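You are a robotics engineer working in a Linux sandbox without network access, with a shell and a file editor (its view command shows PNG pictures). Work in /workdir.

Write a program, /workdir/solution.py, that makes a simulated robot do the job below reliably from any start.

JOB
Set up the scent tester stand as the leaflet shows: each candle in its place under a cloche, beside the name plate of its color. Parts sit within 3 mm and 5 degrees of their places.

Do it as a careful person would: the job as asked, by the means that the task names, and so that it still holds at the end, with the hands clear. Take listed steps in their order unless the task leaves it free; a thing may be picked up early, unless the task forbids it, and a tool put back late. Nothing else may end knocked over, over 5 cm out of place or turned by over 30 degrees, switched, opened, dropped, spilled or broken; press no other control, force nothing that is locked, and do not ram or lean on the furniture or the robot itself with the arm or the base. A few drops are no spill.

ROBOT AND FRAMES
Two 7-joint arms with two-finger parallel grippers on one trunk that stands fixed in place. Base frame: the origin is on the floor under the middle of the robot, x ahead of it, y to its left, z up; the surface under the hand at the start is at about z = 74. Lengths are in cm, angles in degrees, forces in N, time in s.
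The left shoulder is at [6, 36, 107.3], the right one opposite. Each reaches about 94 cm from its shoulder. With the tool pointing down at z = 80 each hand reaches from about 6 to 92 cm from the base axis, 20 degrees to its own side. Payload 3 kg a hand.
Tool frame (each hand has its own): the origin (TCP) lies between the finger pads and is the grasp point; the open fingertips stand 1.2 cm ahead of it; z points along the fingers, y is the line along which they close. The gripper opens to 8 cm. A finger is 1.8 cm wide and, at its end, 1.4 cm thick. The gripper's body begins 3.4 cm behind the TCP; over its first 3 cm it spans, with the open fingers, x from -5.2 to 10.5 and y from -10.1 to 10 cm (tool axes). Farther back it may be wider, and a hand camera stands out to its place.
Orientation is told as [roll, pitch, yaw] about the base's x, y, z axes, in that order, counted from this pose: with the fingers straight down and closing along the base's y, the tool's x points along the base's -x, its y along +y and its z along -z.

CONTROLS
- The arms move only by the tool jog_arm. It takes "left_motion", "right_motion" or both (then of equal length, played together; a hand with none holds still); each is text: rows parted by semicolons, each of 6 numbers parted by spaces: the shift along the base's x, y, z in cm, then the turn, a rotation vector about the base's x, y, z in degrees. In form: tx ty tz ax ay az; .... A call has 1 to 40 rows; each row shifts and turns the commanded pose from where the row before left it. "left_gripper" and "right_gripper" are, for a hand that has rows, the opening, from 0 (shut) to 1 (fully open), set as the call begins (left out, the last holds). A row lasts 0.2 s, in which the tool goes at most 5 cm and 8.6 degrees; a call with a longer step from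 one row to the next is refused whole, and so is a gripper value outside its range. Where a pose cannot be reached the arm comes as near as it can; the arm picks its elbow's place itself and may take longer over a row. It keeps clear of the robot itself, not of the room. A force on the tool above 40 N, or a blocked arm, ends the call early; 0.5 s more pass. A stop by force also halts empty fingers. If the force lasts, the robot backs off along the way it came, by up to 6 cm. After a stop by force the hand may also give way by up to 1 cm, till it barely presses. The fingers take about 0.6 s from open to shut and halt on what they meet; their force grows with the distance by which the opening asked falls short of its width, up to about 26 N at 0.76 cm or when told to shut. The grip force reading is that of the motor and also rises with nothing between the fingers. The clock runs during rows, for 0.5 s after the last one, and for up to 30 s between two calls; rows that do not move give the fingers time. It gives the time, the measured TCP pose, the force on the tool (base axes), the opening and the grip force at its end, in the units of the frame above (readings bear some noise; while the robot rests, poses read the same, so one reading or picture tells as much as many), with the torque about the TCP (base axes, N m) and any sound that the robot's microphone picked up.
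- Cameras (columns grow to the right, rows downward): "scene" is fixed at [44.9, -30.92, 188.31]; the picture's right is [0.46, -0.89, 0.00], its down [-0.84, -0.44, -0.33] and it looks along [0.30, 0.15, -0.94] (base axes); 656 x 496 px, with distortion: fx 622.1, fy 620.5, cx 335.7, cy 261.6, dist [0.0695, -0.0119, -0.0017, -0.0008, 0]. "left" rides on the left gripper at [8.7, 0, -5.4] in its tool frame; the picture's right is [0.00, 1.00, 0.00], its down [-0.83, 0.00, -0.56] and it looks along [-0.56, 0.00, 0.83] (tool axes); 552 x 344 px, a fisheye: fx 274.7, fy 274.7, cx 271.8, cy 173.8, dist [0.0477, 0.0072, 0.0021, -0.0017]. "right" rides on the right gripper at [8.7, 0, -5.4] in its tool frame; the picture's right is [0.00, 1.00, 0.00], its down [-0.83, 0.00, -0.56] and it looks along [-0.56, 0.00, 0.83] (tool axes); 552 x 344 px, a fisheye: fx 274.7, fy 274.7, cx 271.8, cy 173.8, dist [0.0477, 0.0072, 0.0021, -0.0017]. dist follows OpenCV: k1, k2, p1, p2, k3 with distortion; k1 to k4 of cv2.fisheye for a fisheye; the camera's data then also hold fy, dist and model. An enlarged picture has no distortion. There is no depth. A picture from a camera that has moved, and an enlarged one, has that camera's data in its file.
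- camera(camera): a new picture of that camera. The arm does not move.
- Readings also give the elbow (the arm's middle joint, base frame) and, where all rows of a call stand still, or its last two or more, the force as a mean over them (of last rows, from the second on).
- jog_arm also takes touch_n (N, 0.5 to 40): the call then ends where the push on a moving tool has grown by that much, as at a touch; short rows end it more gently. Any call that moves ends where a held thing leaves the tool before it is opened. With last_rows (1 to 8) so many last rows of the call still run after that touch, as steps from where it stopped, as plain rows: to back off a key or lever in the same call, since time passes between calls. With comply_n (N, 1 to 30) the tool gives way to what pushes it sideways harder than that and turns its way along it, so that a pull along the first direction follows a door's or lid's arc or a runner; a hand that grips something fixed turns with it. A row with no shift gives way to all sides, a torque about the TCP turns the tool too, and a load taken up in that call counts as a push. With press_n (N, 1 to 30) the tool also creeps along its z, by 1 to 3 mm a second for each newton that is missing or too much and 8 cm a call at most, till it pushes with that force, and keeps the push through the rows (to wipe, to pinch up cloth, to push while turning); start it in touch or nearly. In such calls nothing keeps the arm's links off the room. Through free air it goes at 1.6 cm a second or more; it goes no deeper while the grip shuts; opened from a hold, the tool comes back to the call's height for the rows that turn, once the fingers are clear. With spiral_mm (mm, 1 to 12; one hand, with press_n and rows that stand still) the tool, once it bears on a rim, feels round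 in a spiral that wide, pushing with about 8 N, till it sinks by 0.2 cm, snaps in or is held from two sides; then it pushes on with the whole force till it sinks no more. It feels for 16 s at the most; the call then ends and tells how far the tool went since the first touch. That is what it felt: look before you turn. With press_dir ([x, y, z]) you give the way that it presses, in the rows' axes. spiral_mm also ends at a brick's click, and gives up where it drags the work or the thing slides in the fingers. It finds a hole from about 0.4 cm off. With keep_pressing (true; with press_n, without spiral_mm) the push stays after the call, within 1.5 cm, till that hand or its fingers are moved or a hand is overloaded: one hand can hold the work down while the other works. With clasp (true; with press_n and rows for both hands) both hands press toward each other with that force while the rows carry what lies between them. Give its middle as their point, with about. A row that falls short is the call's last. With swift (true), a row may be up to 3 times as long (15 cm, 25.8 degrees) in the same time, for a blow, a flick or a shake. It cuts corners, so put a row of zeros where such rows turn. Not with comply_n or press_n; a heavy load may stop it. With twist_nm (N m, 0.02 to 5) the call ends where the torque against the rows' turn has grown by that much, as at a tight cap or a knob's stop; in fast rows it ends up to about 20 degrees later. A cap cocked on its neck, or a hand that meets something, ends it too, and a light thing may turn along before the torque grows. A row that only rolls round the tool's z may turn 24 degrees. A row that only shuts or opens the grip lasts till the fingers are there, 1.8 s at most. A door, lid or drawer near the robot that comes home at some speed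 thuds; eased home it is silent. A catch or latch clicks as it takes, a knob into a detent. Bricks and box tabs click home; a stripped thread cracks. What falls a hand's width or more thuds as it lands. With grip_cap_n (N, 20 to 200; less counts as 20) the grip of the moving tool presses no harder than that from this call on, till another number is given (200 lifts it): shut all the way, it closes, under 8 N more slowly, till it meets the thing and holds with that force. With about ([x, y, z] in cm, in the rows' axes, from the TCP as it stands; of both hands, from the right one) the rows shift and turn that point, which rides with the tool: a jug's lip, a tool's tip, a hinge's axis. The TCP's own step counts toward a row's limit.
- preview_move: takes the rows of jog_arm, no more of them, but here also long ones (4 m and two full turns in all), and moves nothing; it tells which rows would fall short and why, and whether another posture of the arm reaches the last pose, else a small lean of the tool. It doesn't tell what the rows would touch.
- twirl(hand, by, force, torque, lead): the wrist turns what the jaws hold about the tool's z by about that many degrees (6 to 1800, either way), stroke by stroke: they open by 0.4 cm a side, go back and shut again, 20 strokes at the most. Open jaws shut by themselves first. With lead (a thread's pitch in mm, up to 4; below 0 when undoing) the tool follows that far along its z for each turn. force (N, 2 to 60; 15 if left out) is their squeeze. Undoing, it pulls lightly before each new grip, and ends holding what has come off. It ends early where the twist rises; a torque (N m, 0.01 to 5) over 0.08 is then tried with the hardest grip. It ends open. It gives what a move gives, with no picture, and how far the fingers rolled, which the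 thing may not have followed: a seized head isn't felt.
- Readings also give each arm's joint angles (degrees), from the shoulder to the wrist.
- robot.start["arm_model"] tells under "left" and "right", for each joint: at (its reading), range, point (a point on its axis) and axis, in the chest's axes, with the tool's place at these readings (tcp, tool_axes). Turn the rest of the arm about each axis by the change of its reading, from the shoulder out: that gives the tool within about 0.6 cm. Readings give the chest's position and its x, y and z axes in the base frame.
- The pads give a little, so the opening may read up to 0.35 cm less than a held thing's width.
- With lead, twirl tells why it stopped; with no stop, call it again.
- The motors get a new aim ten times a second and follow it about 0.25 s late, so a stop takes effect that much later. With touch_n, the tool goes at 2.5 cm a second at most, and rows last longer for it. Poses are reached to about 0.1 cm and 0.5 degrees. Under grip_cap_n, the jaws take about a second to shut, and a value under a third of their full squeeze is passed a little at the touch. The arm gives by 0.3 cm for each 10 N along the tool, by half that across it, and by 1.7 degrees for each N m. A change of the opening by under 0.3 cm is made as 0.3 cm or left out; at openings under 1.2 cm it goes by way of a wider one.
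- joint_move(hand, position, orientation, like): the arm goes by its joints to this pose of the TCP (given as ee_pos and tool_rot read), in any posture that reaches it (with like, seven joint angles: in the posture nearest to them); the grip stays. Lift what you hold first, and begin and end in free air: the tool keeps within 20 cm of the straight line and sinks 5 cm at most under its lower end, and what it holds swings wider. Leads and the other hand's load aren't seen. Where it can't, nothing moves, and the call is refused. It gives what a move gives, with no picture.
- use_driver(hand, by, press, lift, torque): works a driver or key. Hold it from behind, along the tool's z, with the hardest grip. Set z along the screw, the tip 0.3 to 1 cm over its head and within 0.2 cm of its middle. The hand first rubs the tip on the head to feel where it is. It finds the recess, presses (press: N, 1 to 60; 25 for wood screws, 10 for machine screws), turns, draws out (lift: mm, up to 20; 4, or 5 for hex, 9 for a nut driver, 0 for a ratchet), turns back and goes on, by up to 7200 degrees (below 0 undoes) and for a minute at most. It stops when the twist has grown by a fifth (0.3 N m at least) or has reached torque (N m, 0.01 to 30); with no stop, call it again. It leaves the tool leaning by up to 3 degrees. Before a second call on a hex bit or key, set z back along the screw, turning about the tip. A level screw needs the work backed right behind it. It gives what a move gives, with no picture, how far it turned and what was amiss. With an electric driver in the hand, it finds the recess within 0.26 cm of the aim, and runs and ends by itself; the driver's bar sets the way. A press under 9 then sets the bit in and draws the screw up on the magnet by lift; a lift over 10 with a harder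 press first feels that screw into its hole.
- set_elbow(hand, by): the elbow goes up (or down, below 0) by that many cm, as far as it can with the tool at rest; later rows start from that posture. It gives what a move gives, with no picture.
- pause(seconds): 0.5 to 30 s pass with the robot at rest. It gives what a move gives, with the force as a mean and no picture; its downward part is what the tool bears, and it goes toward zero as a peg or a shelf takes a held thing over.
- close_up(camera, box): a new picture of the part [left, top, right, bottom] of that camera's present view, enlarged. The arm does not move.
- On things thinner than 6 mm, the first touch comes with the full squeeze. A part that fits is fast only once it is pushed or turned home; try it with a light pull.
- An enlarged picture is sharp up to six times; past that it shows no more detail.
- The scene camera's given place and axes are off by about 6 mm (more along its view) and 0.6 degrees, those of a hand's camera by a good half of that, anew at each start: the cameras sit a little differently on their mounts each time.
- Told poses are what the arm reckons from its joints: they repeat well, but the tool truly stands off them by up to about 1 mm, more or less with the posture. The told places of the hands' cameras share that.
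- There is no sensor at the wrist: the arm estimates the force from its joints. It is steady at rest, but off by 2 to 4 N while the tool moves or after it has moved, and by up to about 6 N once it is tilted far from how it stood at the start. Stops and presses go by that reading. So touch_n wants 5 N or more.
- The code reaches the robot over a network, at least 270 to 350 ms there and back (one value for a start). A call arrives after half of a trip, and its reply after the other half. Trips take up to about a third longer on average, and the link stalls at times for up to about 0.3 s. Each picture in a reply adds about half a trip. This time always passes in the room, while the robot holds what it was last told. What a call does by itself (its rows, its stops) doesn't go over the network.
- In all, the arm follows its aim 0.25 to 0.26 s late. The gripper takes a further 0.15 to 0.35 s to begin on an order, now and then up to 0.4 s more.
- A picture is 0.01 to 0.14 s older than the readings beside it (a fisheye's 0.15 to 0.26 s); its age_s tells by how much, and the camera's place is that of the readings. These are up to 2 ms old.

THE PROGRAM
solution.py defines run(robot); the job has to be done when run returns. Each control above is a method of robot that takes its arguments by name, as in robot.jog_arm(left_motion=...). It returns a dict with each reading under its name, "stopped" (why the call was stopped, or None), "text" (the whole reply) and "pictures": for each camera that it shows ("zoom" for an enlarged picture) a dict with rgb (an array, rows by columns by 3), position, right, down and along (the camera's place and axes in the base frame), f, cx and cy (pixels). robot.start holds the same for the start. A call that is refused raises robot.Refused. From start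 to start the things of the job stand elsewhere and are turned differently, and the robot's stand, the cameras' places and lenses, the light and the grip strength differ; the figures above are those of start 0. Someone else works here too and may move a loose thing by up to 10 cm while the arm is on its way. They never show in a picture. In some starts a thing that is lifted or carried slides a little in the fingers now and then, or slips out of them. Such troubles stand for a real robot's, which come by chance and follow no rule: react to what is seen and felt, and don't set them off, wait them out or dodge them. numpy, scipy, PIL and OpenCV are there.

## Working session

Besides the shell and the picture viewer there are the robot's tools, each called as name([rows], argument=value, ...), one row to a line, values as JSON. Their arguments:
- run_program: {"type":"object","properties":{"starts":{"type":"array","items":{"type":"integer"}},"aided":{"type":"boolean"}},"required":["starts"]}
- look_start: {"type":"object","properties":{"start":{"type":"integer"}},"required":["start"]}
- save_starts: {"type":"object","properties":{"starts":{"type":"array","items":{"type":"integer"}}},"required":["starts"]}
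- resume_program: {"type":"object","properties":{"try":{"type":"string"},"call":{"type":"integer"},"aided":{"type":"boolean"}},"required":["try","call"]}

Start 0 reads:
t: 0.0
left_ee_pos: [50.38, 17.98, 107.18]
left_tool_rot: [0.0, -0.1, -0.1]
left_contact_force: [0.0, 0.0, 0.0]
left_wrist_torque: [0.0, 0.0, 0.0]
left_finger_gap: 8.0
left_gripper_force: 0.0
left_joint angles: [15.9, -11.8, 6.0, 131.7, 1.4, 59.9, 21.0]
left_elbow: [7.3, 34.7, 139.9]
right_ee_pos: [54.14, -23.06, 106.21]
right_tool_rot: [0.0, -0.1, -0.1]
right_contact_force: [0.0, 0.0, 0.0]
right_wrist_torque: [0.0, 0.0, 0.0]
right_finger_gap: 8.0
right_gripper_force: 0.1
right_joint angles: [9.4, -7.8, 5.5, 128.9, 0.9, 58.7, 14.5]
right_elbow: [9.71, -34.56, 139.71]
chest position: [0.02, 0.01, 107.31]
chest axes: [[1.0, -0.0004, 0.0], [0.0004, 1.0, 0.0], [0.0, 0.0, 1.0]]
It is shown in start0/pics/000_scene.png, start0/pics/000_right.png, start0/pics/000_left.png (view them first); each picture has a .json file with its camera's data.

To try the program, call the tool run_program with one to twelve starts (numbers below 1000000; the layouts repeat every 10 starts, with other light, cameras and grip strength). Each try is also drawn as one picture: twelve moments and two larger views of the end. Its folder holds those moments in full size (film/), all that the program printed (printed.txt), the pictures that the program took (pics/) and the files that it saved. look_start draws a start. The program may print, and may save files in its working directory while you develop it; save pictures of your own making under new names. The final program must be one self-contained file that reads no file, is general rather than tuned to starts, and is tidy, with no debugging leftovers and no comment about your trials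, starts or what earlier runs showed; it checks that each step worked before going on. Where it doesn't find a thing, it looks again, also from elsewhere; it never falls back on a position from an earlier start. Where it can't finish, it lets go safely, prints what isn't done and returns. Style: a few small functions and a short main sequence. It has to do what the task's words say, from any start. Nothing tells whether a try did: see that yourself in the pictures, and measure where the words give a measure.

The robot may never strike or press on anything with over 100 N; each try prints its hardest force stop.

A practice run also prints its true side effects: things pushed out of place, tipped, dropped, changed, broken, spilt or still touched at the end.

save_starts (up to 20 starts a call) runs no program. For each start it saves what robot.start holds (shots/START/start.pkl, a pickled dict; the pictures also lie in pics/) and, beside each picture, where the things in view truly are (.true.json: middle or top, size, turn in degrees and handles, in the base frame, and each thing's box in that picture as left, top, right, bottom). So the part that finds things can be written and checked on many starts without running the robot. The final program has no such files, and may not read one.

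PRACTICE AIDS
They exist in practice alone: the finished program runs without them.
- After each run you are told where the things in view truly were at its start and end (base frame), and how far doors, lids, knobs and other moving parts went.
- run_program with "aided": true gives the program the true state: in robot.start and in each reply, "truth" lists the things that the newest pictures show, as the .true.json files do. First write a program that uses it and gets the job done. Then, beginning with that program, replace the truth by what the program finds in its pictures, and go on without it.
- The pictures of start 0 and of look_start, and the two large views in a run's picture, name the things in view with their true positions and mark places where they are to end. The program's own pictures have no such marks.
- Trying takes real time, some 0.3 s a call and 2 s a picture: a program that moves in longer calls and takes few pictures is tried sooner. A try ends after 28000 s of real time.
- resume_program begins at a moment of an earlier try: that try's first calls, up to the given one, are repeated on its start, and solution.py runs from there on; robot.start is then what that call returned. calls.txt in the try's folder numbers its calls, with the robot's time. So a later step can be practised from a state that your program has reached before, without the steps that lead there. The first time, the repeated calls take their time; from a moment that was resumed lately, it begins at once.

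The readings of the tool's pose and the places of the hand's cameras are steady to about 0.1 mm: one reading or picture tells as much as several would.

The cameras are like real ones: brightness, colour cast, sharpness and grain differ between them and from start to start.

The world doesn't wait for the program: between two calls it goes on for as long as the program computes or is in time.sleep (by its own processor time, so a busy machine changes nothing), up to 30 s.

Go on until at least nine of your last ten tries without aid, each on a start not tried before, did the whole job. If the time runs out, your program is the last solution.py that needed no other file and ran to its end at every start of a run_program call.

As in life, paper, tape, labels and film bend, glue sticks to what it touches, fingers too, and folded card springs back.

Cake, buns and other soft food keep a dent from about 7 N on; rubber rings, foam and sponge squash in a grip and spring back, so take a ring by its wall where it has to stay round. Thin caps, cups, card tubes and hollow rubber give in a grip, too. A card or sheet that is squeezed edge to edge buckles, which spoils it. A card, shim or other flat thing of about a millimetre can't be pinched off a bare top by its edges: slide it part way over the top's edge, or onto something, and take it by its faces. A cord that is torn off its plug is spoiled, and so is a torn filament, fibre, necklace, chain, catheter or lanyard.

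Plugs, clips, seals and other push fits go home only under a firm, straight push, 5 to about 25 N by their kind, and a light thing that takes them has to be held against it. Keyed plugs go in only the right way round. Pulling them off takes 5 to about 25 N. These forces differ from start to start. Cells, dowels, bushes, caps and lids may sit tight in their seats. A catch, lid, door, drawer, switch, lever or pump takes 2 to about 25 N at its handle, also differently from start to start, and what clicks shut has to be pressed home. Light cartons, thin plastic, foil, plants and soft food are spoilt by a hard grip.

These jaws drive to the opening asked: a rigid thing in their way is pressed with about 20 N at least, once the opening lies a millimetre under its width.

```bash
cd /workdir; ls -laR . | head -50; cat start0/pics/*.json
```

```text
.:
total 16
drwxr-xr-x  4 agent agent 4096 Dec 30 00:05 .
drwxr-xr-x 22 root  root  4096 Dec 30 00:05 ..
drwxr-xr-x  2 agent agent 4096 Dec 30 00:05 pics
drwxr-xr-x  3 agent agent 4096 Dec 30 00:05 start0

./pics:
total 8
drwxr-xr-x 2 agent agent 4096 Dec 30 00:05 .
drwxr-xr-x 4 agent agent 4096 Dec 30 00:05 ..

./start0:
total 12
drwxr-xr-x 3 agent agent 4096 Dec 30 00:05 .
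drwxr-xr-x 4 agent agent 4096 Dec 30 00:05 ..
drwxr-xr-x 2 agent agent 4096 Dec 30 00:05 pics

./start0/pics:
total 1096
drwxr-xr-x 2 agent agent   4096 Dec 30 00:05 .
drwxr-xr-x 3 agent agent   4096 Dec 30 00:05 ..
-rw-r--r-- 1 agent agent    271 Jan  1  1970 000_left.json
-rw-r--r-- 1 agent agent 286350 Jan  1  1970 000_left.png
-rw-r--r-- 1 agent agent    271 Jan  1  1970 000_right.json
-rw-r--r-- 1 agent agent 311577 Jan  1  1970 000_right.png
-rw-r--r-- 1 agent agent    275 Jan  1  1970 000_scene.json
-rw-r--r-- 1 agent agent 498647 Jan  1  1970 000_scene.png
{"position": [41.68, 17.94, 112.56], "right": [0.0016, 1.0, -0.0004], "down": [0.8255, -0.0011, 0.5644], "along": [0.5644, -0.0012, -0.8255], "f": 274.7, "cx": 271.8, "cy": 173.8, "fy": 274.7, "dist": [0.0477, 0.0072, 0.0021, -0.0017], "model": "fisheye", "age_s": 0.211}{"position": [45.45, -23.03, 111.44], "right": [0.0021, 1.0, 0.0008], "down": [0.8257, -0.0022, 0.5641], "along": [0.5641, -0.0005, -0.8257], "f": 274.7, "cx": 271.8, "cy": 173.8, "fy": 274.7, "dist": [0.0477, 0.0072, 0.0021, -0.0017], "model": "fisheye", "age_s": 0.168}{"position": [44.9, -30.92, 188.31], "right": [0.4619, -0.8869, 0.0], "down": [-0.8361, -0.4355, -0.3335], "along": [0.2958, 0.154, -0.9428], "f": 622.1, "cx": 335.7, "cy": 261.6, "fy": 620.5, "dist": [0.0695, -0.0119, -0.0017, -0.0008, 0], "model": "radial", "age_s": 0.129}
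```

View /workdir/start0/pics/000_scene.png

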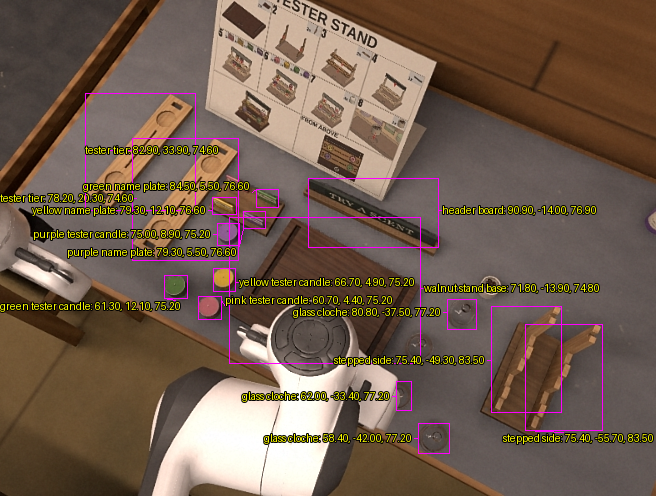

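View /workdir/start0/pics/000_right.png

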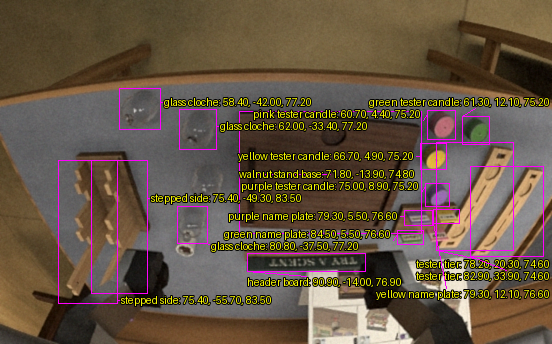

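View /workdir/start0/pics/000_left.png

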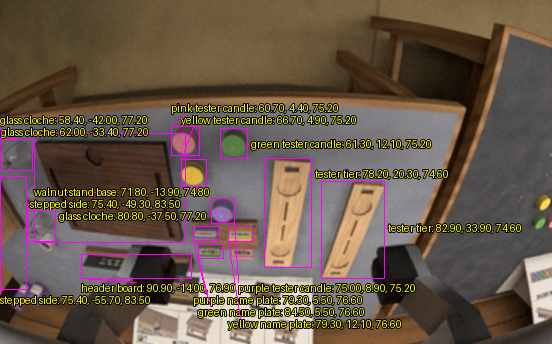

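save_starts(starts=[0,1,2,3,4,5,6,7,8,9])

```text
shots/0: start.pkl, pics/000_scene.true.json, pics/000_right.true.json, pics/000_left.true.json
shots/1: start.pkl, pics/000_scene.true.json, pics/000_right.true.json, pics/000_left.true.json
shots/2: start.pkl, pics/000_scene.true.json, pics/000_right.true.json, pics/000_left.true.json
shots/3: start.pkl, pics/000_scene.true.json, pics/000_right.true.json, pics/000_left.true.json
shots/4: start.pkl, pics/000_scene.true.json, pics/000_right.true.json, pics/000_left.true.json
shots/5: start.pkl, pics/000_scene.true.json, pics/000_right.true.json, pics/000_left.true.json
shots/6: start.pkl, pics/000_scene.true.json, pics/000_right.true.json, pics/000_left.true.json
shots/7: start.pkl, pics/000_scene.true.json, pics/000_right.true.json, pics/000_left.true.json
shots/8: start.pkl, pics/000_scene.true.json, pics/000_right.true.json, pics/000_left.true.json
shots/9: start.pkl, pics/000_scene.true.json, pics/000_right.true.json, pics/000_left.true.json
```

```bash
cd /workdir; ls -R shots | head -40; nproc; free -g; python3 -c "import cv2, scipy, numpy, sys; print(cv2.__version__, scipy.__version__, numpy.__version__, sys.version)"; pip list 2>/dev/null | head -50
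```

```text
shots:
0
1
2
3
4
5
6
7
8
9

shots/0:
pics
start.pkl

shots/0/pics:
000_left.json
000_left.png
000_left.true.json
000_right.json
000_right.png
000_right.true.json
000_scene.json
000_scene.png
000_scene.true.json

shots/1:
pics
start.pkl

shots/1/pics:
000_left.json
000_left.png
000_left.true.json
000_right.json
000_right.png
000_right.true.json
000_scene.json
000_scene.png
2
               total        used        free      shared  buff/cache   available
Mem:               3           0           3           0           0           3
Swap:              0           0           0
4.12.0 1.16.1 2.3.5 3.13.15 (main, Aug  5 2026, 12:25:43) [GCC 15.3.0]
```

```bash
cd /workdir; cat shots/0/pics/000_scene.true.json; echo; python3 -c "
import pickle
s=pickle.load(open('shots/0/start.pkl','rb'))
for k,v in s.items():
    if k=='pictures':
        for c,p in v.items(): print(c,{a:(b.shape if a=='rgb' else b) for a,b in p.items()})
    else: print(k,':',v)
"
```

```text
{"time_s": 0.0, "things": [{"name": "walnut stand base", "centre": [71.8, -13.9, 74.8], "size": [28.0, 22.4, 1.6], "yaw": -93.0, "tilt": 0, "foot_top_z": [74.0, 75.6], "box": [229, 217, 420, 363]}, {"name": "stepped side", "centre": [75.4, -49.3, 83.5], "size": [0.9, 16.0, 18.0], "yaw": -90.0, "tilt": 0, "foot_top_z": [74.5, 92.5], "box": [491, 306, 561, 412]}, {"name": "stepped side", "centre": [75.4, -55.7, 83.5], "size": [0.9, 16.0, 18.0], "yaw": -90.0, "tilt": 0, "foot_top_z": [74.5, 92.5], "box": [525, 324, 602, 430]}, {"name": "tester tier", "centre": [78.2, 20.3, 74.6], "size": [27.0, 5.8, 1.2], "yaw": -4.0, "tilt": 0, "foot_top_z": [74.0, 75.2], "box": [132, 138, 238, 260]}, {"name": "tester tier", "centre": [82.9, 33.9, 74.6], "size": [27.0, 5.8, 1.2], "yaw": 175.0, "tilt": 0, "foot_top_z": [74.0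, 75.2], "box": [85, 93, 195, 210]}, {"name": "header board", "centre": [90.9, -14.0, 76.9], "size": [27.0, 0.6, 4.6], "yaw": -90.0, "tilt": 0, "foot_top_z": [74.6, 79.2], "box": [308, 178, 438, 247]}, {"name": "purple tester candle", "centre": [75.0, 8.9, 75.2], "size": [3.8, 3.8, 2.4], "yaw": -95.0, "tilt": 0, "foot_top_z": [74.0, 76.4], "box": [217, 223, 239, 245]}, {"name": "glass cloche", "centre": [62.0, -33.4, 77.2], "size": [4.9, 4.9, 6.5], "yaw": -96.0, "tilt": 0, "foot_top_z": [74.0, 80.5], "box": [396, 381, 411, 410]}, {"name": "purple name plate", "centre": [79.3, 5.5, 76.6], "size": [4.4, 0.3, 4.0], "yaw": -90.0, "tilt": 0, "foot_top_z": [74.6, 78.6], "box": [243, 211, 265, 228]}, {"name": "green tester candle", "centre": [61.3, 12.1, 75.2], "size": [3.8, 3.8, 2.4], "yaw": -40.0, "tilt": 0, "foot_top_z": [74.0, 76.4], "box": [164, 275, 187, 298]}, {"name": "glass cloche", "centre": [58.4, -42.0, 77.2], "size": [4.9, 4.9, 6.5], "yaw": -83.0, "tilt": 0, "foot_top_z": [74.0, 80.5], "box": [418, 423, 449, 453]}, {"name": "green name plate", "centre": [84.5, 5.5, 76.6], "size": [4.4, 0.3, 4.0], "yaw": -90.0, "tilt": 0, "foot_top_z": [74.6, 78.6], "box": [256, 189, 278, 207]}, {"name": "yellow tester candle", "centre": [66.7, 4.9, 75.2], "size": [3.8, 3.8, 2.4], "yaw": 14.0, "tilt": 0, "foot_top_z": [74.0, 76.4], "box": [213, 268, 235, 291]}, {"name": "glass cloche", "centre": [80.8, -37.5, 77.2], "size": [4.9, 4.9, 6.5], "yaw": -81.0, "tilt": 0, "foot_top_z": [74.0, 80.5], "box": [447, 299, 476, 329]}, {"name": "yellow name plate", "centre": [79.3, 12.1, 76.6], "size": [4.4, 0.3, 4.0], "yaw": -90.0, "tilt": 0, "foot_top_z": [74.6, 78.6], "box": [212, 197, 236, 214]}, {"name": "pink tester candle", "centre": [60.7, 4.4, 75.2], "size": [3.8, 3.8, 2.4], "yaw": 89.0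, "tilt": 0, "foot_top_z": [74.0, 76.4], "box": [198, 296, 221, 319]}]}
stopped : None
text : t: 0.0
left_ee_pos: [50.38, 17.98, 107.18]
left_tool_rot: [0.0, -0.1, -0.1]
left_contact_force: [0.0, 0.0, 0.0]
left_wrist_torque: [0.0, 0.0, 0.0]
left_finger_gap: 8.0
left_gripper_force: 0.0
left_joint angles: [15.9, -11.8, 6.0, 131.7, 1.4, 59.9, 21.0]
left_elbow: [7.3, 34.7, 139.9]
right_ee_pos: [54.14, -23.06, 106.21]
right_tool_rot: [0.0, -0.1, -0.1]
right_contact_force: [0.0, 0.0, 0.0]
right_wrist_torque: [0.0, 0.0, 0.0]
right_finger_gap: 8.0
right_gripper_force: 0.1
right_joint angles: [9.4, -7.8, 5.5, 128.9, 0.9, 58.7, 14.5]
right_elbow: [9.71, -34.56, 139.71]
chest position: [0.02, 0.01, 107.31]
chest axes: [[1.0, -0.0004, 0.0], [0.0004, 1.0, 0.0], [0.0, 0.0, 1.0]]
t : 0.0
left_ee_pos : [50.38, 17.98, 107.18]
left_tool_rot : [0.0, -0.1, -0.1]
left_contact_force : [0.0, 0.0, 0.0]
left_wrist_torque : [0.0, 0.0, 0.0]
left_finger_gap : 8.0
left_gripper_force : 0.0
left_joint angles : [15.9, -11.8, 6.0, 131.7, 1.4, 59.9, 21.0]
left_elbow : [7.3, 34.7, 139.9]
right_ee_pos : [54.14, -23.06, 106.21]
right_tool_rot : [0.0, -0.1, -0.1]
right_contact_force : [0.0, 0.0, 0.0]
right_wrist_torque : [0.0, 0.0, 0.0]
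right_finger_gap : 8.0
right_gripper_force : 0.1
right_joint angles : [9.4, -7.8, 5.5, 128.9, 0.9, 58.7, 14.5]
right_elbow : [9.71, -34.56, 139.71]
chest position : [0.02, 0.01, 107.31]
chest axes : [[1.0, -0.0004, 0.0], [0.0004, 1.0, 0.0], [0.0, 0.0, 1.0]]
scene {'position': array([ 44.9 , -30.92, 188.31]), 'right': array([ 0.4619, -0.8869,  0.    ]), 'down': array([-0.8361, -0.4355, -0.3335]), 'along': array([ 0.2958,  0.154 , -0.9428]), 'f': 622.1, 'cx': 335.7, 'cy': 261.6, 'fy': 620.5, 'dist': array([ 0.0695, -0.0119, -0.0017, -0.0008,  0.    ]), 'model': 'radial', 'age_s': 0.129, 'rgb': (496, 656, 3)}
right {'position': array([ 45.45, -23.03, 111.44]), 'right': array([2.1e-03, 1.0e+00, 8.0e-04]), 'down': array([ 0.8257, -0.0022,  0.5641]), 'along': array([ 5.641e-01, -5.000e-04, -8.257e-01]), 'f': 274.7, 'cx': 271.8, 'cy': 173.8, 'fy': 274.7, 'dist': array([ 0.0477,  0.0072,  0.0021, -0.0017]), 'model': 'fisheye', 'age_s': 0.168, 'rgb': (344, 552, 3)}
left {'position': array([ 41.68,  17.94, 112.56]), 'right': array([ 1.6e-03,  1.0e+00, -4.0e-04]), 'down': array([ 0.8255, -0.0011,  0.5644]), 'along': array([ 0.5644, -0.0012, -0.8255]), 'f': 274.7, 'cx': 271.8, 'cy': 173.8, 'fy': 274.7, 'dist': array([ 0.0477,  0.0072,  0.0021, -0.0017]), 'model': 'fisheye', 'age_s': 0.211, 'rgb': (344, 552, 3)}
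arm_model : {'left': {'at': [15.87, -11.8, 5.96, 131.72, 1.4, 59.94, 20.95], 'range': [[-164.0, 164.0], [-99.0, 99.0], [-164.0, 164.0], [6.0, 174.0], [-164.0, 164.0], [-33.0, 179.0], [-209.0, 119.0]], 'point': [[6.0, 36.0, 0.0], [6.0, 36.0, 0.0], [-0.21, 37.77, 30.93], [7.28, 34.75, 32.61], [42.1, 21.16, 20.57], [42.1, 21.16, 20.57], [50.33, 18.0, 9.88]], 'axis': [[0.0, 0.0, -1.0], [0.2735, 0.9619, 0.0], [0.1967, -0.0559, -0.9789], [0.3698, 0.9289, 0.0212], [-0.8087, 0.3105, 0.4996], [0.3585, 0.9335, 0.0], [-0.0014, 0.0005, 1.0]], 'slides': [False, False, False, False, False, False, False], 'tcp': [50.35, 17.99, -0.12], 'tool_axes': [[-1.0, 0.0009, -0.0014], [0.0009, 1.0, -0.0005], [0.0014, -0.0005, -1.0]]}, 'right': {'at': [9.4, -7.76, 5.5, 128.92, 0.88, 58.74, 14.47], 'range': [[-164.0, 164.0], [-99.0, 99.0], [-164.0, 164.0], [6.0, 174.0], [-164.0, 164.0], [-33.0, 179.0], [-209.0, 119.0]], 'point': [[6.0, -36.0, 0.0], [6.0, -36.0, 0.0], [1.79, -36.7, 31.31], [9.69, -34.59, 32.42], [45.61, -25.23, 19.59], [45.61, -25.23, 19.59], [54.15, -23.04, 8.9]], 'axis': [[0.0, 0.0, 1.0], [-0.1634, 0.9866, 0.0], [-0.1331, -0.022, 0.9909], [-0.2563, 0.9665, -0.0129], [0.8285, 0.2128, -0.518], [-0.2486, 0.9686, 0.0002], [0.001, 0.0005, -1.0]], 'slides': [False, False, False, False, False, False, False], 'tcp': [54.16, -23.04, -1.1], 'tool_axes': [[-1.0, 0.0013, -0.001], [0.0013, 1.0, 0.0005], [0.001, 0.0005, -1.0]]}}
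```

```bash
cd /workdir; mkdir -p tmp; python3 -c "
import cv2,numpy as np
ims=[cv2.imread(f'shots/{i}/pics/000_scene.png') for i in range(10)]
print([i.shape for i in ims])
for k in range(3):
    g=(ims+[ims[0]*0]*2)[4*k:4*k+4]
    cv2.imwrite(f'tmp/m{k}.png',np.vstack([np.hstack(g[:2]),np.hstack(g[2:])]))
"
```

```text
[(496, 656, 3), (496, 656, 3), (496, 656, 3), (496, 656, 3), (496, 656, 3), (496, 656, 3), (496, 656, 3), (496, 656, 3), (496, 656, 3), (496, 656, 3)]
```

View /workdir/tmp/m0.png

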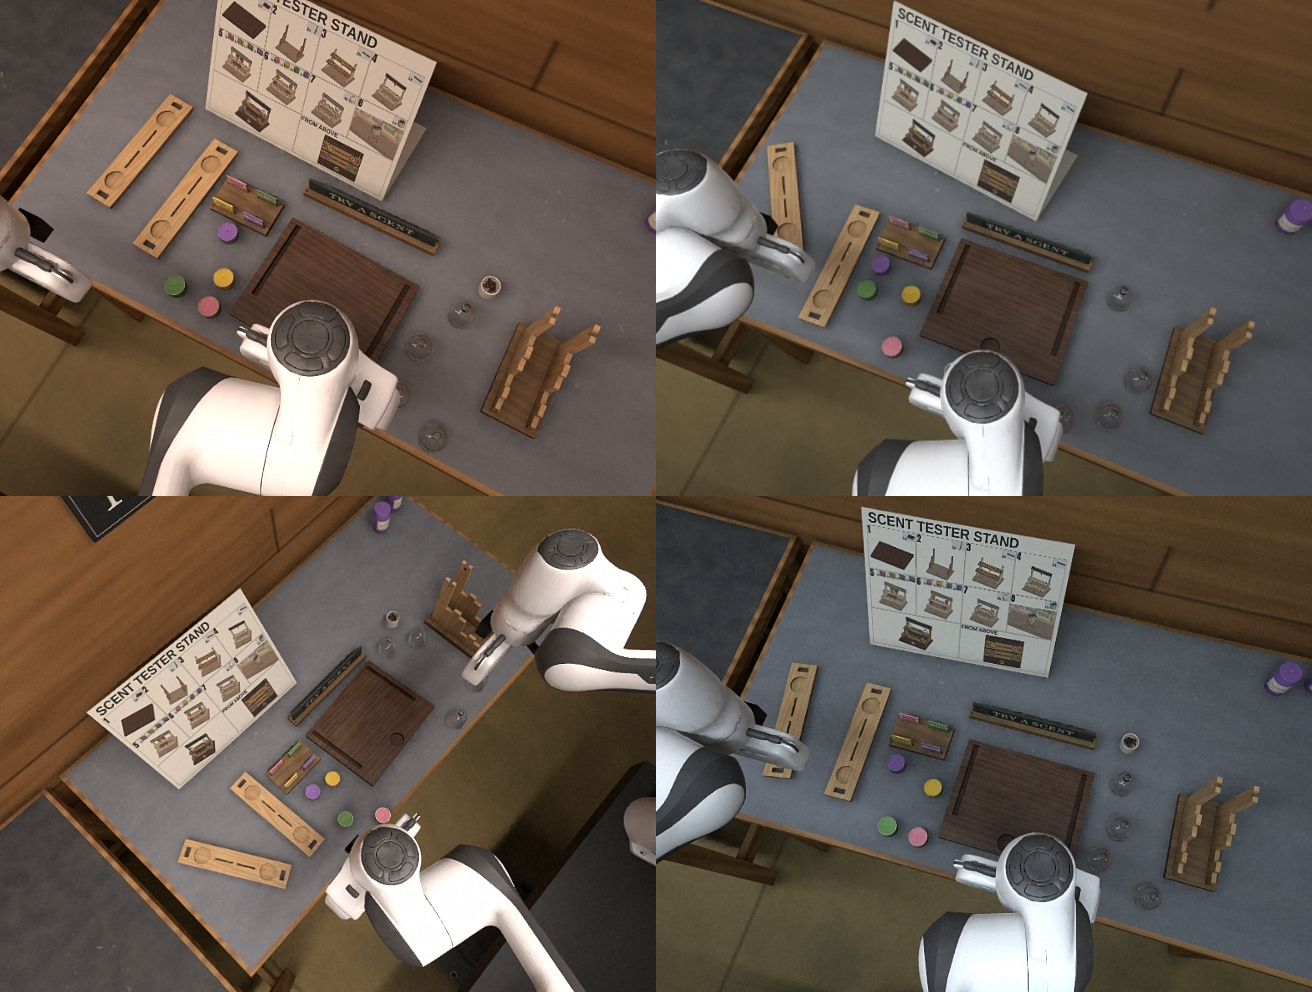

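View /workdir/tmp/m1.png

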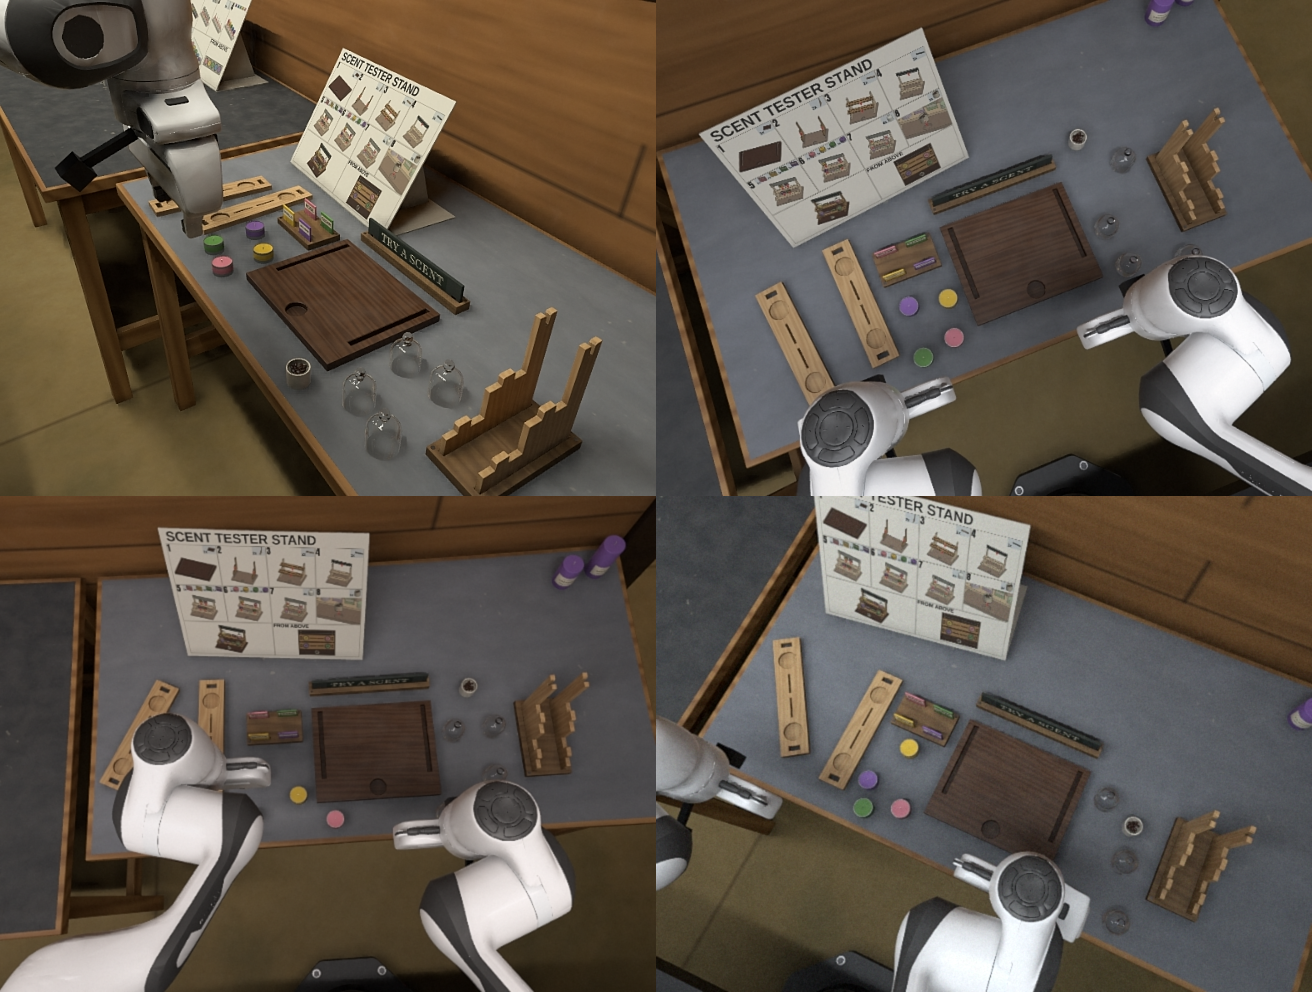

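View /workdir/tmp/m2.png

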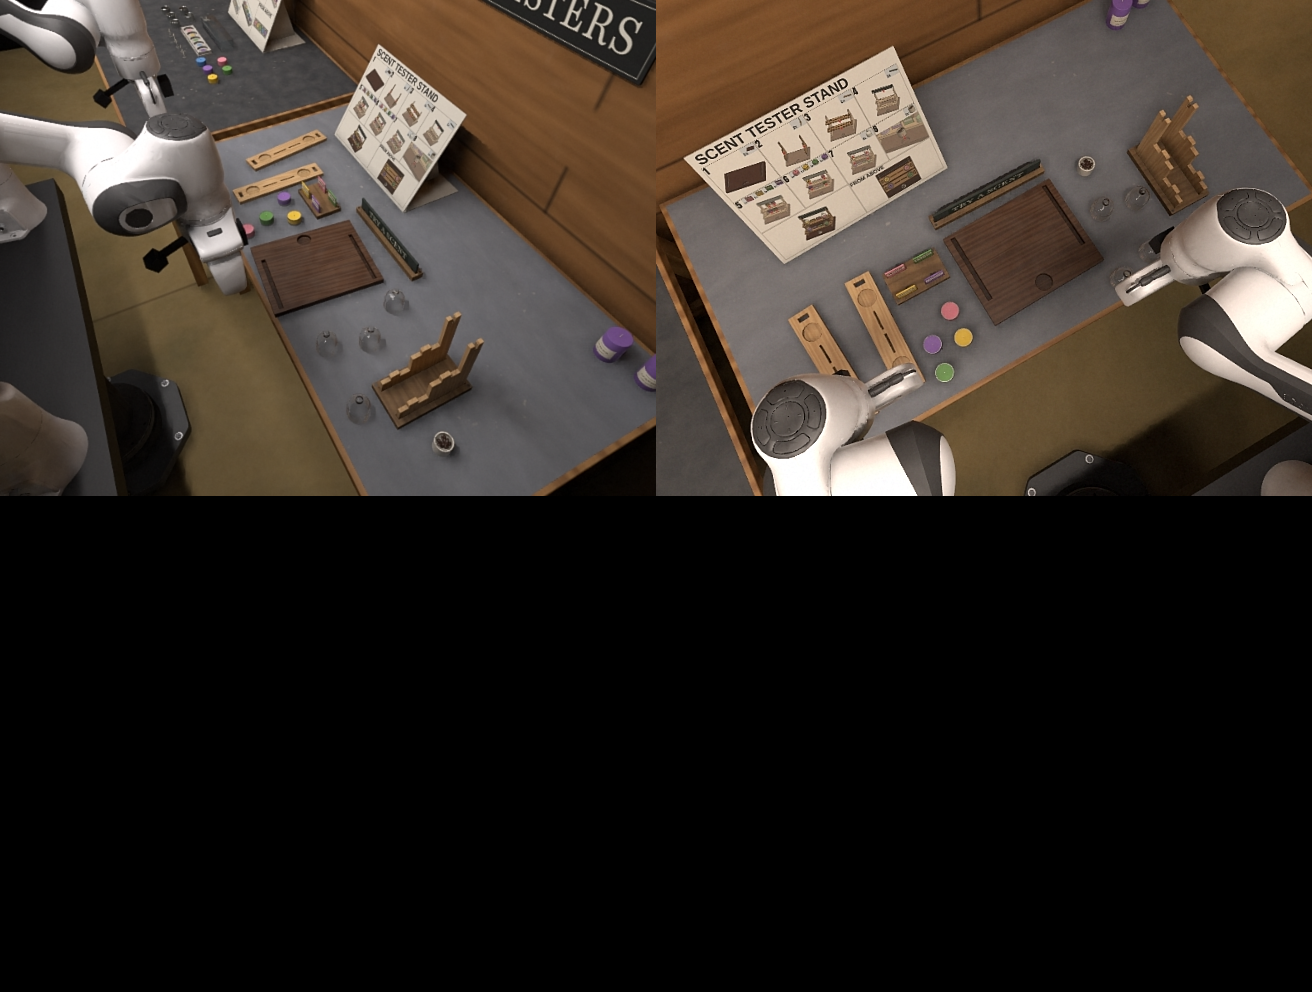

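```bash
cd /workdir; python3 -c "
import json,pickle
for i in range(10):
    s=pickle.load(open(f'shots/{i}/start.pkl','rb'))
    print('START',i,s['left_ee_pos'],s['left_tool_rot'],s['right_ee_pos'],s['right_tool_rot'],s['chest position'],'scene',s['pictures']['scene']['position'],s['pictures']['scene']['f'],s['pictures']['left']['f'],s['pictures']['right']['f'])
    seen={}
    for c in ['scene','left','right']:
        for t in json.load(open(f'shots/{i}/pics/000_{c}.true.json'))['things']:
            seen[(t['name'],tuple(t['centre']))]=t
    for k in sorted(seen):
        t=seen[k]; print('  ',t['name'][:18],*t['centre'],'yaw',t['yaw'], *( [t['size']] if i in(0,) else []), {a:b for a,b in t.items() if a not in ('name','centre','size','yaw','tilt','foot_top_z','box')} or '', end=';')
    print()
"
```

```text
START 0 [50.38, 17.98, 107.18] [0.0, -0.1, -0.1] [54.14, -23.06, 106.21] [0.0, -0.1, -0.1] [0.02, 0.01, 107.31] scene [ 44.9  -30.92 188.31] 622.1 274.7 274.7
   glass cloche 58.4 -42.0 77.2 yaw -83.0 [4.9, 4.9, 6.5] ;   glass cloche 62.0 -33.4 77.2 yaw -96.0 [4.9, 4.9, 6.5] ;   glass cloche 80.8 -37.5 77.2 yaw -81.0 [4.9, 4.9, 6.5] ;   green name plate 84.5 5.5 76.6 yaw -90.0 [4.4, 0.3, 4.0] ;   green tester candl 61.3 12.1 75.2 yaw -40.0 [3.8, 3.8, 2.4] ;   header board 90.9 -14.0 76.9 yaw -90.0 [27.0, 0.6, 4.6] ;   pink tester candle 60.7 4.4 75.2 yaw 89.0 [3.8, 3.8, 2.4] ;   purple name plate 79.3 5.5 76.6 yaw -90.0 [4.4, 0.3, 4.0] ;   purple tester cand 75.0 8.9 75.2 yaw -95.0 [3.8, 3.8, 2.4] ;   stepped side 75.4 -55.7 83.5 yaw -90.0 [0.9, 16.0, 18.0] ;   stepped side 75.4 -49.3 83.5 yaw -90.0 [0.9, 16.0, 18.0] ;   tester tier 78.2 20.3 74.6 yaw -4.0 [27.0, 5.8, 1.2] ;   tester tier 82.9 33.9 74.6 yaw 175.0 [27.0, 5.8, 1.2] ;   walnut stand base 71.8 -13.9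 74.8 yaw -93.0 [28.0, 22.4, 1.6] ;   yellow name plate 79.3 12.1 76.6 yaw -90.0 [4.4, 0.3, 4.0] ;   yellow tester cand 66.7 4.9 75.2 yaw 14.0 [3.8, 3.8, 2.4] ;
START 1 [61.56, 27.06, 99.23] [0.0, 0.0, 0.0] [50.44, -15.88, 104.23] [0.0, 0.0, 0.0] [0.0, -0.01, 107.31] scene [ 41.87 -20.32 187.58] 582.9 274.7 274.7
   glass cloche 59.2 -27.6 77.2 yaw 176.0 ;   glass cloche 62.8 -35.5 77.2 yaw -49.0 ;   glass cloche 85.9 -30.6 77.2 yaw -108.0 ;   green name plate 84.5 10.5 76.6 yaw -90.0 ;   green tester candl 69.0 17.4 75.2 yaw -178.0 ;   header board 90.9 -9.0 76.9 yaw -90.0 ;   pink tester candle 60.1 7.6 75.2 yaw 98.0 ;   purple name plate 79.3 10.5 76.6 yaw -90.0 ;   purple tester cand 74.9 17.1 75.2 yaw -79.0 ;   stepped side 75.4 -50.7 83.5 yaw -90.0 ;   stepped side 75.4 -44.3 83.5 yaw -90.0 ;   tester tier 72.4 25.2 74.6 yaw 2.0 ;   tester tier 81.9 43.3 74.6 yaw 32.0 ;   walnut stand base 75.7 -10.0 74.8 yaw -89.0 ;   yellow name plate 79.3 17.1 76.6 yaw -90.0 ;   yellow tester cand 71.1 8.6 75.2 yaw -44.0 ;
START 2 [51.41, 21.49, 104.73] [0.0, 0.0, 0.0] [60.35, -24.3, 108.56] [0.0, 0.1, 0.0] [-0.02, -0.01, 107.29] scene [ 53.84  28.56 185.96] 444.6 274.7 274.7
   glass cloche 59.0 -25.2 77.2 yaw 2.0 ;   glass cloche 61.7 -37.4 77.2 yaw 156.0 ;   glass cloche 86.5 -28.9 77.2 yaw -87.0 ;   green name plate 84.5 10.5 76.6 yaw -90.0 ;   green tester candl 62.7 14.9 75.2 yaw -103.0 ;   header board 90.9 -9.0 76.9 yaw -90.0 ;   pink tester candle 56.5 7.8 75.2 yaw 91.0 ;   purple name plate 79.3 10.5 76.6 yaw -90.0 ;   purple tester cand 73.4 15.4 75.2 yaw -103.0 ;   stepped side 75.4 -50.7 83.5 yaw -90.0 ;   stepped side 75.4 -44.3 83.5 yaw -90.0 ;   tester tier 75.3 40.9 74.6 yaw 29.0 ;   tester tier 76.5 25.4 74.6 yaw 3.0 ;   walnut stand base 75.5 -9.4 74.8 yaw -85.0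 ;   yellow name plate 79.3 17.1 76.6 yaw -90.0 ;   yellow tester cand 72.1 9.4 75.2 yaw 7.0 ;
START 3 [62.03, 25.06, 106.21] [0.0, 0.0, -0.1] [53.29, -20.5, 102.97] [0.0, 0.0, 0.0] [0.01, 0.01, 107.31] scene [ 45.62 -18.15 186.73] 546.3 274.7 274.7
   glass cloche 61.5 -45.0 77.2 yaw 96.0 ;   glass cloche 66.1 -34.3 77.2 yaw 90.0 ;   glass cloche 83.1 -35.6 77.2 yaw -99.0 ;   green name plate 84.5 5.5 76.6 yaw -90.0 ;   green tester candl 60.8 9.0 75.2 yaw -2.0 ;   header board 90.9 -14.0 76.9 yaw -90.0 ;   pink tester candle 60.4 2.3 75.2 yaw 175.0 ;   purple name plate 79.3 5.5 76.6 yaw -90.0 ;   purple tester cand 74.3 11.8 75.2 yaw -135.0 ;   stepped side 75.4 -55.7 83.5 yaw -90.0 ;   stepped side 75.4 -49.3 83.5 yaw -90.0 ;   tester tier 77.4 21.6 74.6 yaw 1.0 ;   tester tier 78.0 37.5 74.6 yaw 9.0 ;   walnut stand base 72.8 -15.5 74.8 yaw -90.0 ;   yellow name plate 79.3 12.1 76.6 yaw -90.0 ;   yellow tester cand 71.2 2.6 75.2 yaw -112.0 ;
START 4 [55.23, 16.91, 107.19] [0.0, 0.0, 0.0] [45.97, -23.37, 105.58] [0.0, 0.0, 0.0] [0.01, -0.01, 107.31] scene [ 28.28 -83.28 139.15] 592.6 274.7 274.7
   glass cloche 62.6 -43.3 77.2 yaw -19.0 ;   glass cloche 64.1 -35.6 77.2 yaw -95.0 ;   glass cloche 74.3 -33.3 77.2 yaw -88.0 ;   green name plate 84.5 5.5 76.6 yaw -90.0 ;   green tester candl 62.5 12.3 75.2 yaw -55.0 ;   header board 90.9 -14.0 76.9 yaw -90.0 ;   pink tester candle 60.9 4.6 75.2 yaw -161.0 ;   purple name plate 79.3 5.5 76.6 yaw -90.0 ;   purple tester cand 71.9 13.1 75.2 yaw -96.0 ;   stepped side 75.4 -55.7 83.5 yaw -90.0 ;   stepped side 75.4 -49.3 83.5 yaw -90.0 ;   tester tier 70.9 32.8 74.6 yaw -3.0 ;   tester tier 76.3 22.3 74.6 yaw 4.0 ;   walnut stand base 74.7 -14.0 74.8 yaw -90.0 ;   yellow name plate 79.3 12.1 76.6 yaw -90.0 ;   yellow tester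 cand 69.4 4.6 75.2 yaw -74.0 ;
START 5 [53.23, 21.84, 104.05] [0.1, 0.0, -0.3] [52.96, -18.07, 101.44] [0.0, 0.0, -0.1] [0.01, -0.01, 107.31] scene [ 51.32   6.5  187.4 ] 550.4 274.7 274.7
   glass cloche 61.0 -41.0 77.2 yaw 119.0 ;   glass cloche 64.0 -28.8 77.2 yaw -178.0 ;   glass cloche 73.1 -28.0 77.2 yaw 40.0 ;   green name plate 84.5 10.5 76.6 yaw -90.0 ;   green tester candl 61.5 17.3 75.2 yaw -78.0 ;   header board 90.9 -9.0 76.9 yaw -90.0 ;   pink tester candle 62.9 10.2 75.2 yaw -36.0 ;   purple name plate 79.3 10.5 76.6 yaw -90.0 ;   purple tester cand 72.3 16.6 75.2 yaw -81.0 ;   stepped side 75.4 -50.7 83.5 yaw -90.0 ;   stepped side 75.4 -44.3 83.5 yaw -90.0 ;   tester tier 73.1 40.1 74.6 yaw -171.0 ;   tester tier 76.9 25.6 74.6 yaw 4.0 ;   walnut stand base 74.7 -9.0 74.8 yaw -90.0 ;   yellow name plate 79.3 17.1 76.6 yaw -90.0 ;   yellow tester cand 70.9 8.6 75.2 yaw -88.0 ;
START 6 [62.85, 21.39, 103.75] [0.0, 0.0, 0.0] [51.1, -17.68, 106.08] [-0.1, 0.1, -0.1] [0.02, 0.01, 107.32] scene [ 43.59   1.76 193.43] 534.1 274.7 274.7
   glass cloche 59.1 -23.8 77.2 yaw -102.0 ;   glass cloche 67.0 -35.4 77.2 yaw -83.0 ;   glass cloche 78.2 -27.5 77.2 yaw 176.0 ;   green name plate 84.5 10.5 76.6 yaw -90.0 ;   green tester candl 61.3 19.2 75.2 yaw -44.0 ;   header board 90.9 -9.0 76.9 yaw -90.0 ;   pink tester candle 59.4 1.1 75.2 yaw 32.0 ;   purple name plate 79.3 10.5 76.6 yaw -90.0 ;   purple tester cand 70.7 17.4 75.2 yaw 72.0 ;   stepped side 75.4 -50.7 83.5 yaw -90.0 ;   stepped side 75.4 -44.3 83.5 yaw -90.0 ;   tester tier 81.1 28.5 74.6 yaw -2.0 ;   tester tier 82.2 44.6 74.6 yaw 153.0 ;   walnut stand base 74.7 -9.0 74.8 yaw -90.0 ;   yellow name plate 79.3 17.1 76.6 yaw -90.0 ;   yellow tester cand 65.4 9.0 75.2 yaw 177.0 ;
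START 7 [51.9, 19.98, 99.95] [0.0, 0.0, 0.0] [55.77, -28.62, 99.87] [0.0, 0.0, -0.1] [-0.0, -0.0, 107.31] scene [ 52.45 -25.19 189.06] 559.5 274.7 274.7
   glass cloche 59.9 -48.6 77.2 yaw -177.0 ;   glass cloche 60.0 -38.5 77.2 yaw 99.0 ;   glass cloche 81.7 -38.1 77.2 yaw -95.0 ;   green name plate 84.5 0.5 76.6 yaw -90.0 ;   green tester candl 59.3 6.4 75.2 yaw 176.0 ;   header board 90.9 -19.0 76.9 yaw -90.0 ;   pink tester candle 62.2 -0.6 75.2 yaw -39.0 ;   purple name plate 79.3 0.5 76.6 yaw -90.0 ;   purple tester cand 64.8 8.3 75.2 yaw -91.0 ;   stepped side 75.4 -60.7 83.5 yaw -90.0 ;   stepped side 75.4 -54.3 83.5 yaw -90.0 ;   tester tier 74.4 15.2 74.6 yaw 0.0 ;   tester tier 74.6 32.4 74.6 yaw -146.0 ;   walnut stand base 74.7 -19.0 74.8 yaw -90.0 ;   yellow name plate 79.3 7.1 76.6 yaw -90.0 ;   yellow tester cand 74.5 3.7 75.2 yaw -107.0 ;
START 8 [47.98, 18.92, 103.33] [0.0, -0.1, -0.1] [46.62, -31.46, 102.62] [0.0, 0.0, -0.1] [0.01, 0.01, 107.31] scene [ 41.18 -86.62 165.81] 454.9 274.7 274.7
   glass cloche 61.4 -55.8 77.2 yaw 116.0 ;   glass cloche 62.3 -39.9 77.2 yaw 6.0 ;   glass cloche 81.5 -37.2 77.2 yaw -87.0 ;   green name plate 84.5 0.5 76.6 yaw -90.0 ;   green tester candl 65.5 3.2 75.2 yaw -115.0 ;   header board 90.9 -19.0 76.9 yaw -90.0 ;   pink tester candle 59.0 1.0 75.2 yaw -104.0 ;   purple name plate 79.3 0.5 76.6 yaw -90.0 ;   purple tester cand 73.0 8.3 75.2 yaw -179.0 ;   stepped side 75.4 -60.7 83.5 yaw -90.0 ;   stepped side 75.4 -54.3 83.5 yaw -90.0 ;   tester tier 74.7 16.3 74.6 yaw 1.0 ;   tester tier 83.4 29.9 74.6 yaw -171.0 ;   walnut stand base 70.2 -17.6 74.8 yaw 174.0 ;   yellow name plate 79.3 7.1 76.6 yaw -90.0 ;   yellow tester cand 72.3 -0.2 75.2 yaw -95.0 ;
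START 9 [59.8, 24.29, 106.21] [0.0, 0.0, 0.1] [55.06, -27.39, 103.36] [0.0, 0.1, 0.0] [-0.01, 0.01, 107.3] scene [ 52.42   6.76 185.84] 518.9 274.7 274.7
   glass cloche 59.5 -30.0 77.2 yaw 178.0 ;   glass cloche 61.6 -38.9 77.2 yaw 79.0 ;   glass cloche 75.1 -34.7 77.2 yaw -75.0 ;   green name plate 84.5 5.5 76.6 yaw -90.0 ;   green tester candl 60.5 13.0 75.2 yaw -163.0 ;   header board 90.9 -14.0 76.9 yaw -90.0 ;   pink tester candle 71.3 6.0 75.2 yaw -67.0 ;   purple name plate 79.3 5.5 76.6 yaw -90.0 ;   purple tester cand 66.8 12.5 75.2 yaw -75.0 ;   stepped side 75.4 -55.7 83.5 yaw -90.0 ;   stepped side 75.4 -49.3 83.5 yaw -90.0 ;   tester tier 73.4 32.5 74.6 yaw -175.0 ;   tester tier 74.4 20.2 74.6 yaw 0.0 ;   walnut stand base 75.6 -14.5 74.8 yaw -88.0 ;   yellow name plate 79.3 12.1 76.6 yaw -90.0 ;   yellow tester cand 65.0 6.2 75.2 yaw -101.0 ;
```

look_start(start=8)

```text
t: 0.0
left_ee_pos: [47.98, 18.92, 103.33]
left_tool_rot: [0.0, -0.1, -0.1]
left_contact_force: [0.0, 0.0, 0.0]
left_wrist_torque: [0.0, 0.0, 0.0]
left_finger_gap: 8.0
left_gripper_force: 0.1
left_joint angles: [14.8, -13.8, 7.2, 139.7, 2.0, 53.9, 20.5]
left_elbow: [6.2, 34.9, 139.89]
right_ee_pos: [46.62, -31.46, 102.62]
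right_tool_rot: [0.0, 0.0, -0.1]
right_contact_force: [0.0, 0.0, 0.0]
right_wrist_torque: [0.0, 0.0, 0.0]
right_finger_gap: 8.0
right_gripper_force: 0.1
right_joint angles: [1.5, -21.0, 4.8, 147.8, 2.2, 53.1, 4.8]
right_elbow: [2.28, -35.41, 139.7]
chest position: [0.01, 0.01, 107.31]
chest axes: [[1.0, -0.0004, 0.0], [0.0004, 1.0, 0.0], [0.0, 0.0, 1.0]]
pictures: runs/002_start8/pics/000_scene.png, runs/002_start8/pics/000_right.png, runs/002_start8/pics/000_left.png
```

View /workdir/runs/002_start8/pics/000_scene.png

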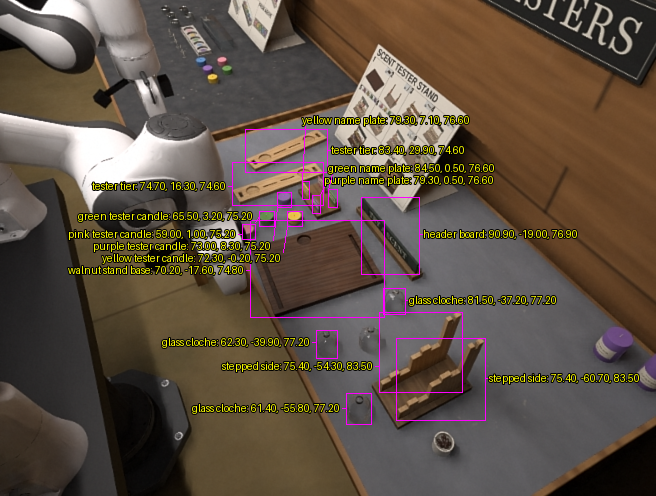

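```bash
cd /workdir; cat > solution.py <<'EOF'
import numpy as np
def run(robot):
    r = robot.close_up(camera="scene", box=[150, 20, 380, 175])
    print(r["text"]); print({k:(v.shape if k=='rgb' else v) for k,v in r["pictures"]["zoom"].items()})
    for x in (160, 215, 270):
        for y in (45, 80, 115):
            r = robot.close_up(camera="scene", box=[x, y, x+100, y+55])
    print({k:(v.shape if k=='rgb' else v) for k,v in r["pictures"]["zoom"].items()})
    r = robot.close_up(camera="left", box=[100, 100, 200, 200])
    print(r["text"]); print({k:(v.shape if k=='rgb' else v) for k,v in r["pictures"]["zoom"].items()})
    r = robot.camera(camera="left")
    print(r["text"]); print(r.keys())
    r = robot.jog_arm(left_motion="0 0 1 0 0 0")
    print(r["text"]); print(r.keys(), r["pictures"].keys())
    print([a for a in dir(robot) if not a.startswith('_')])
EOF
```

```text
(no output)
```

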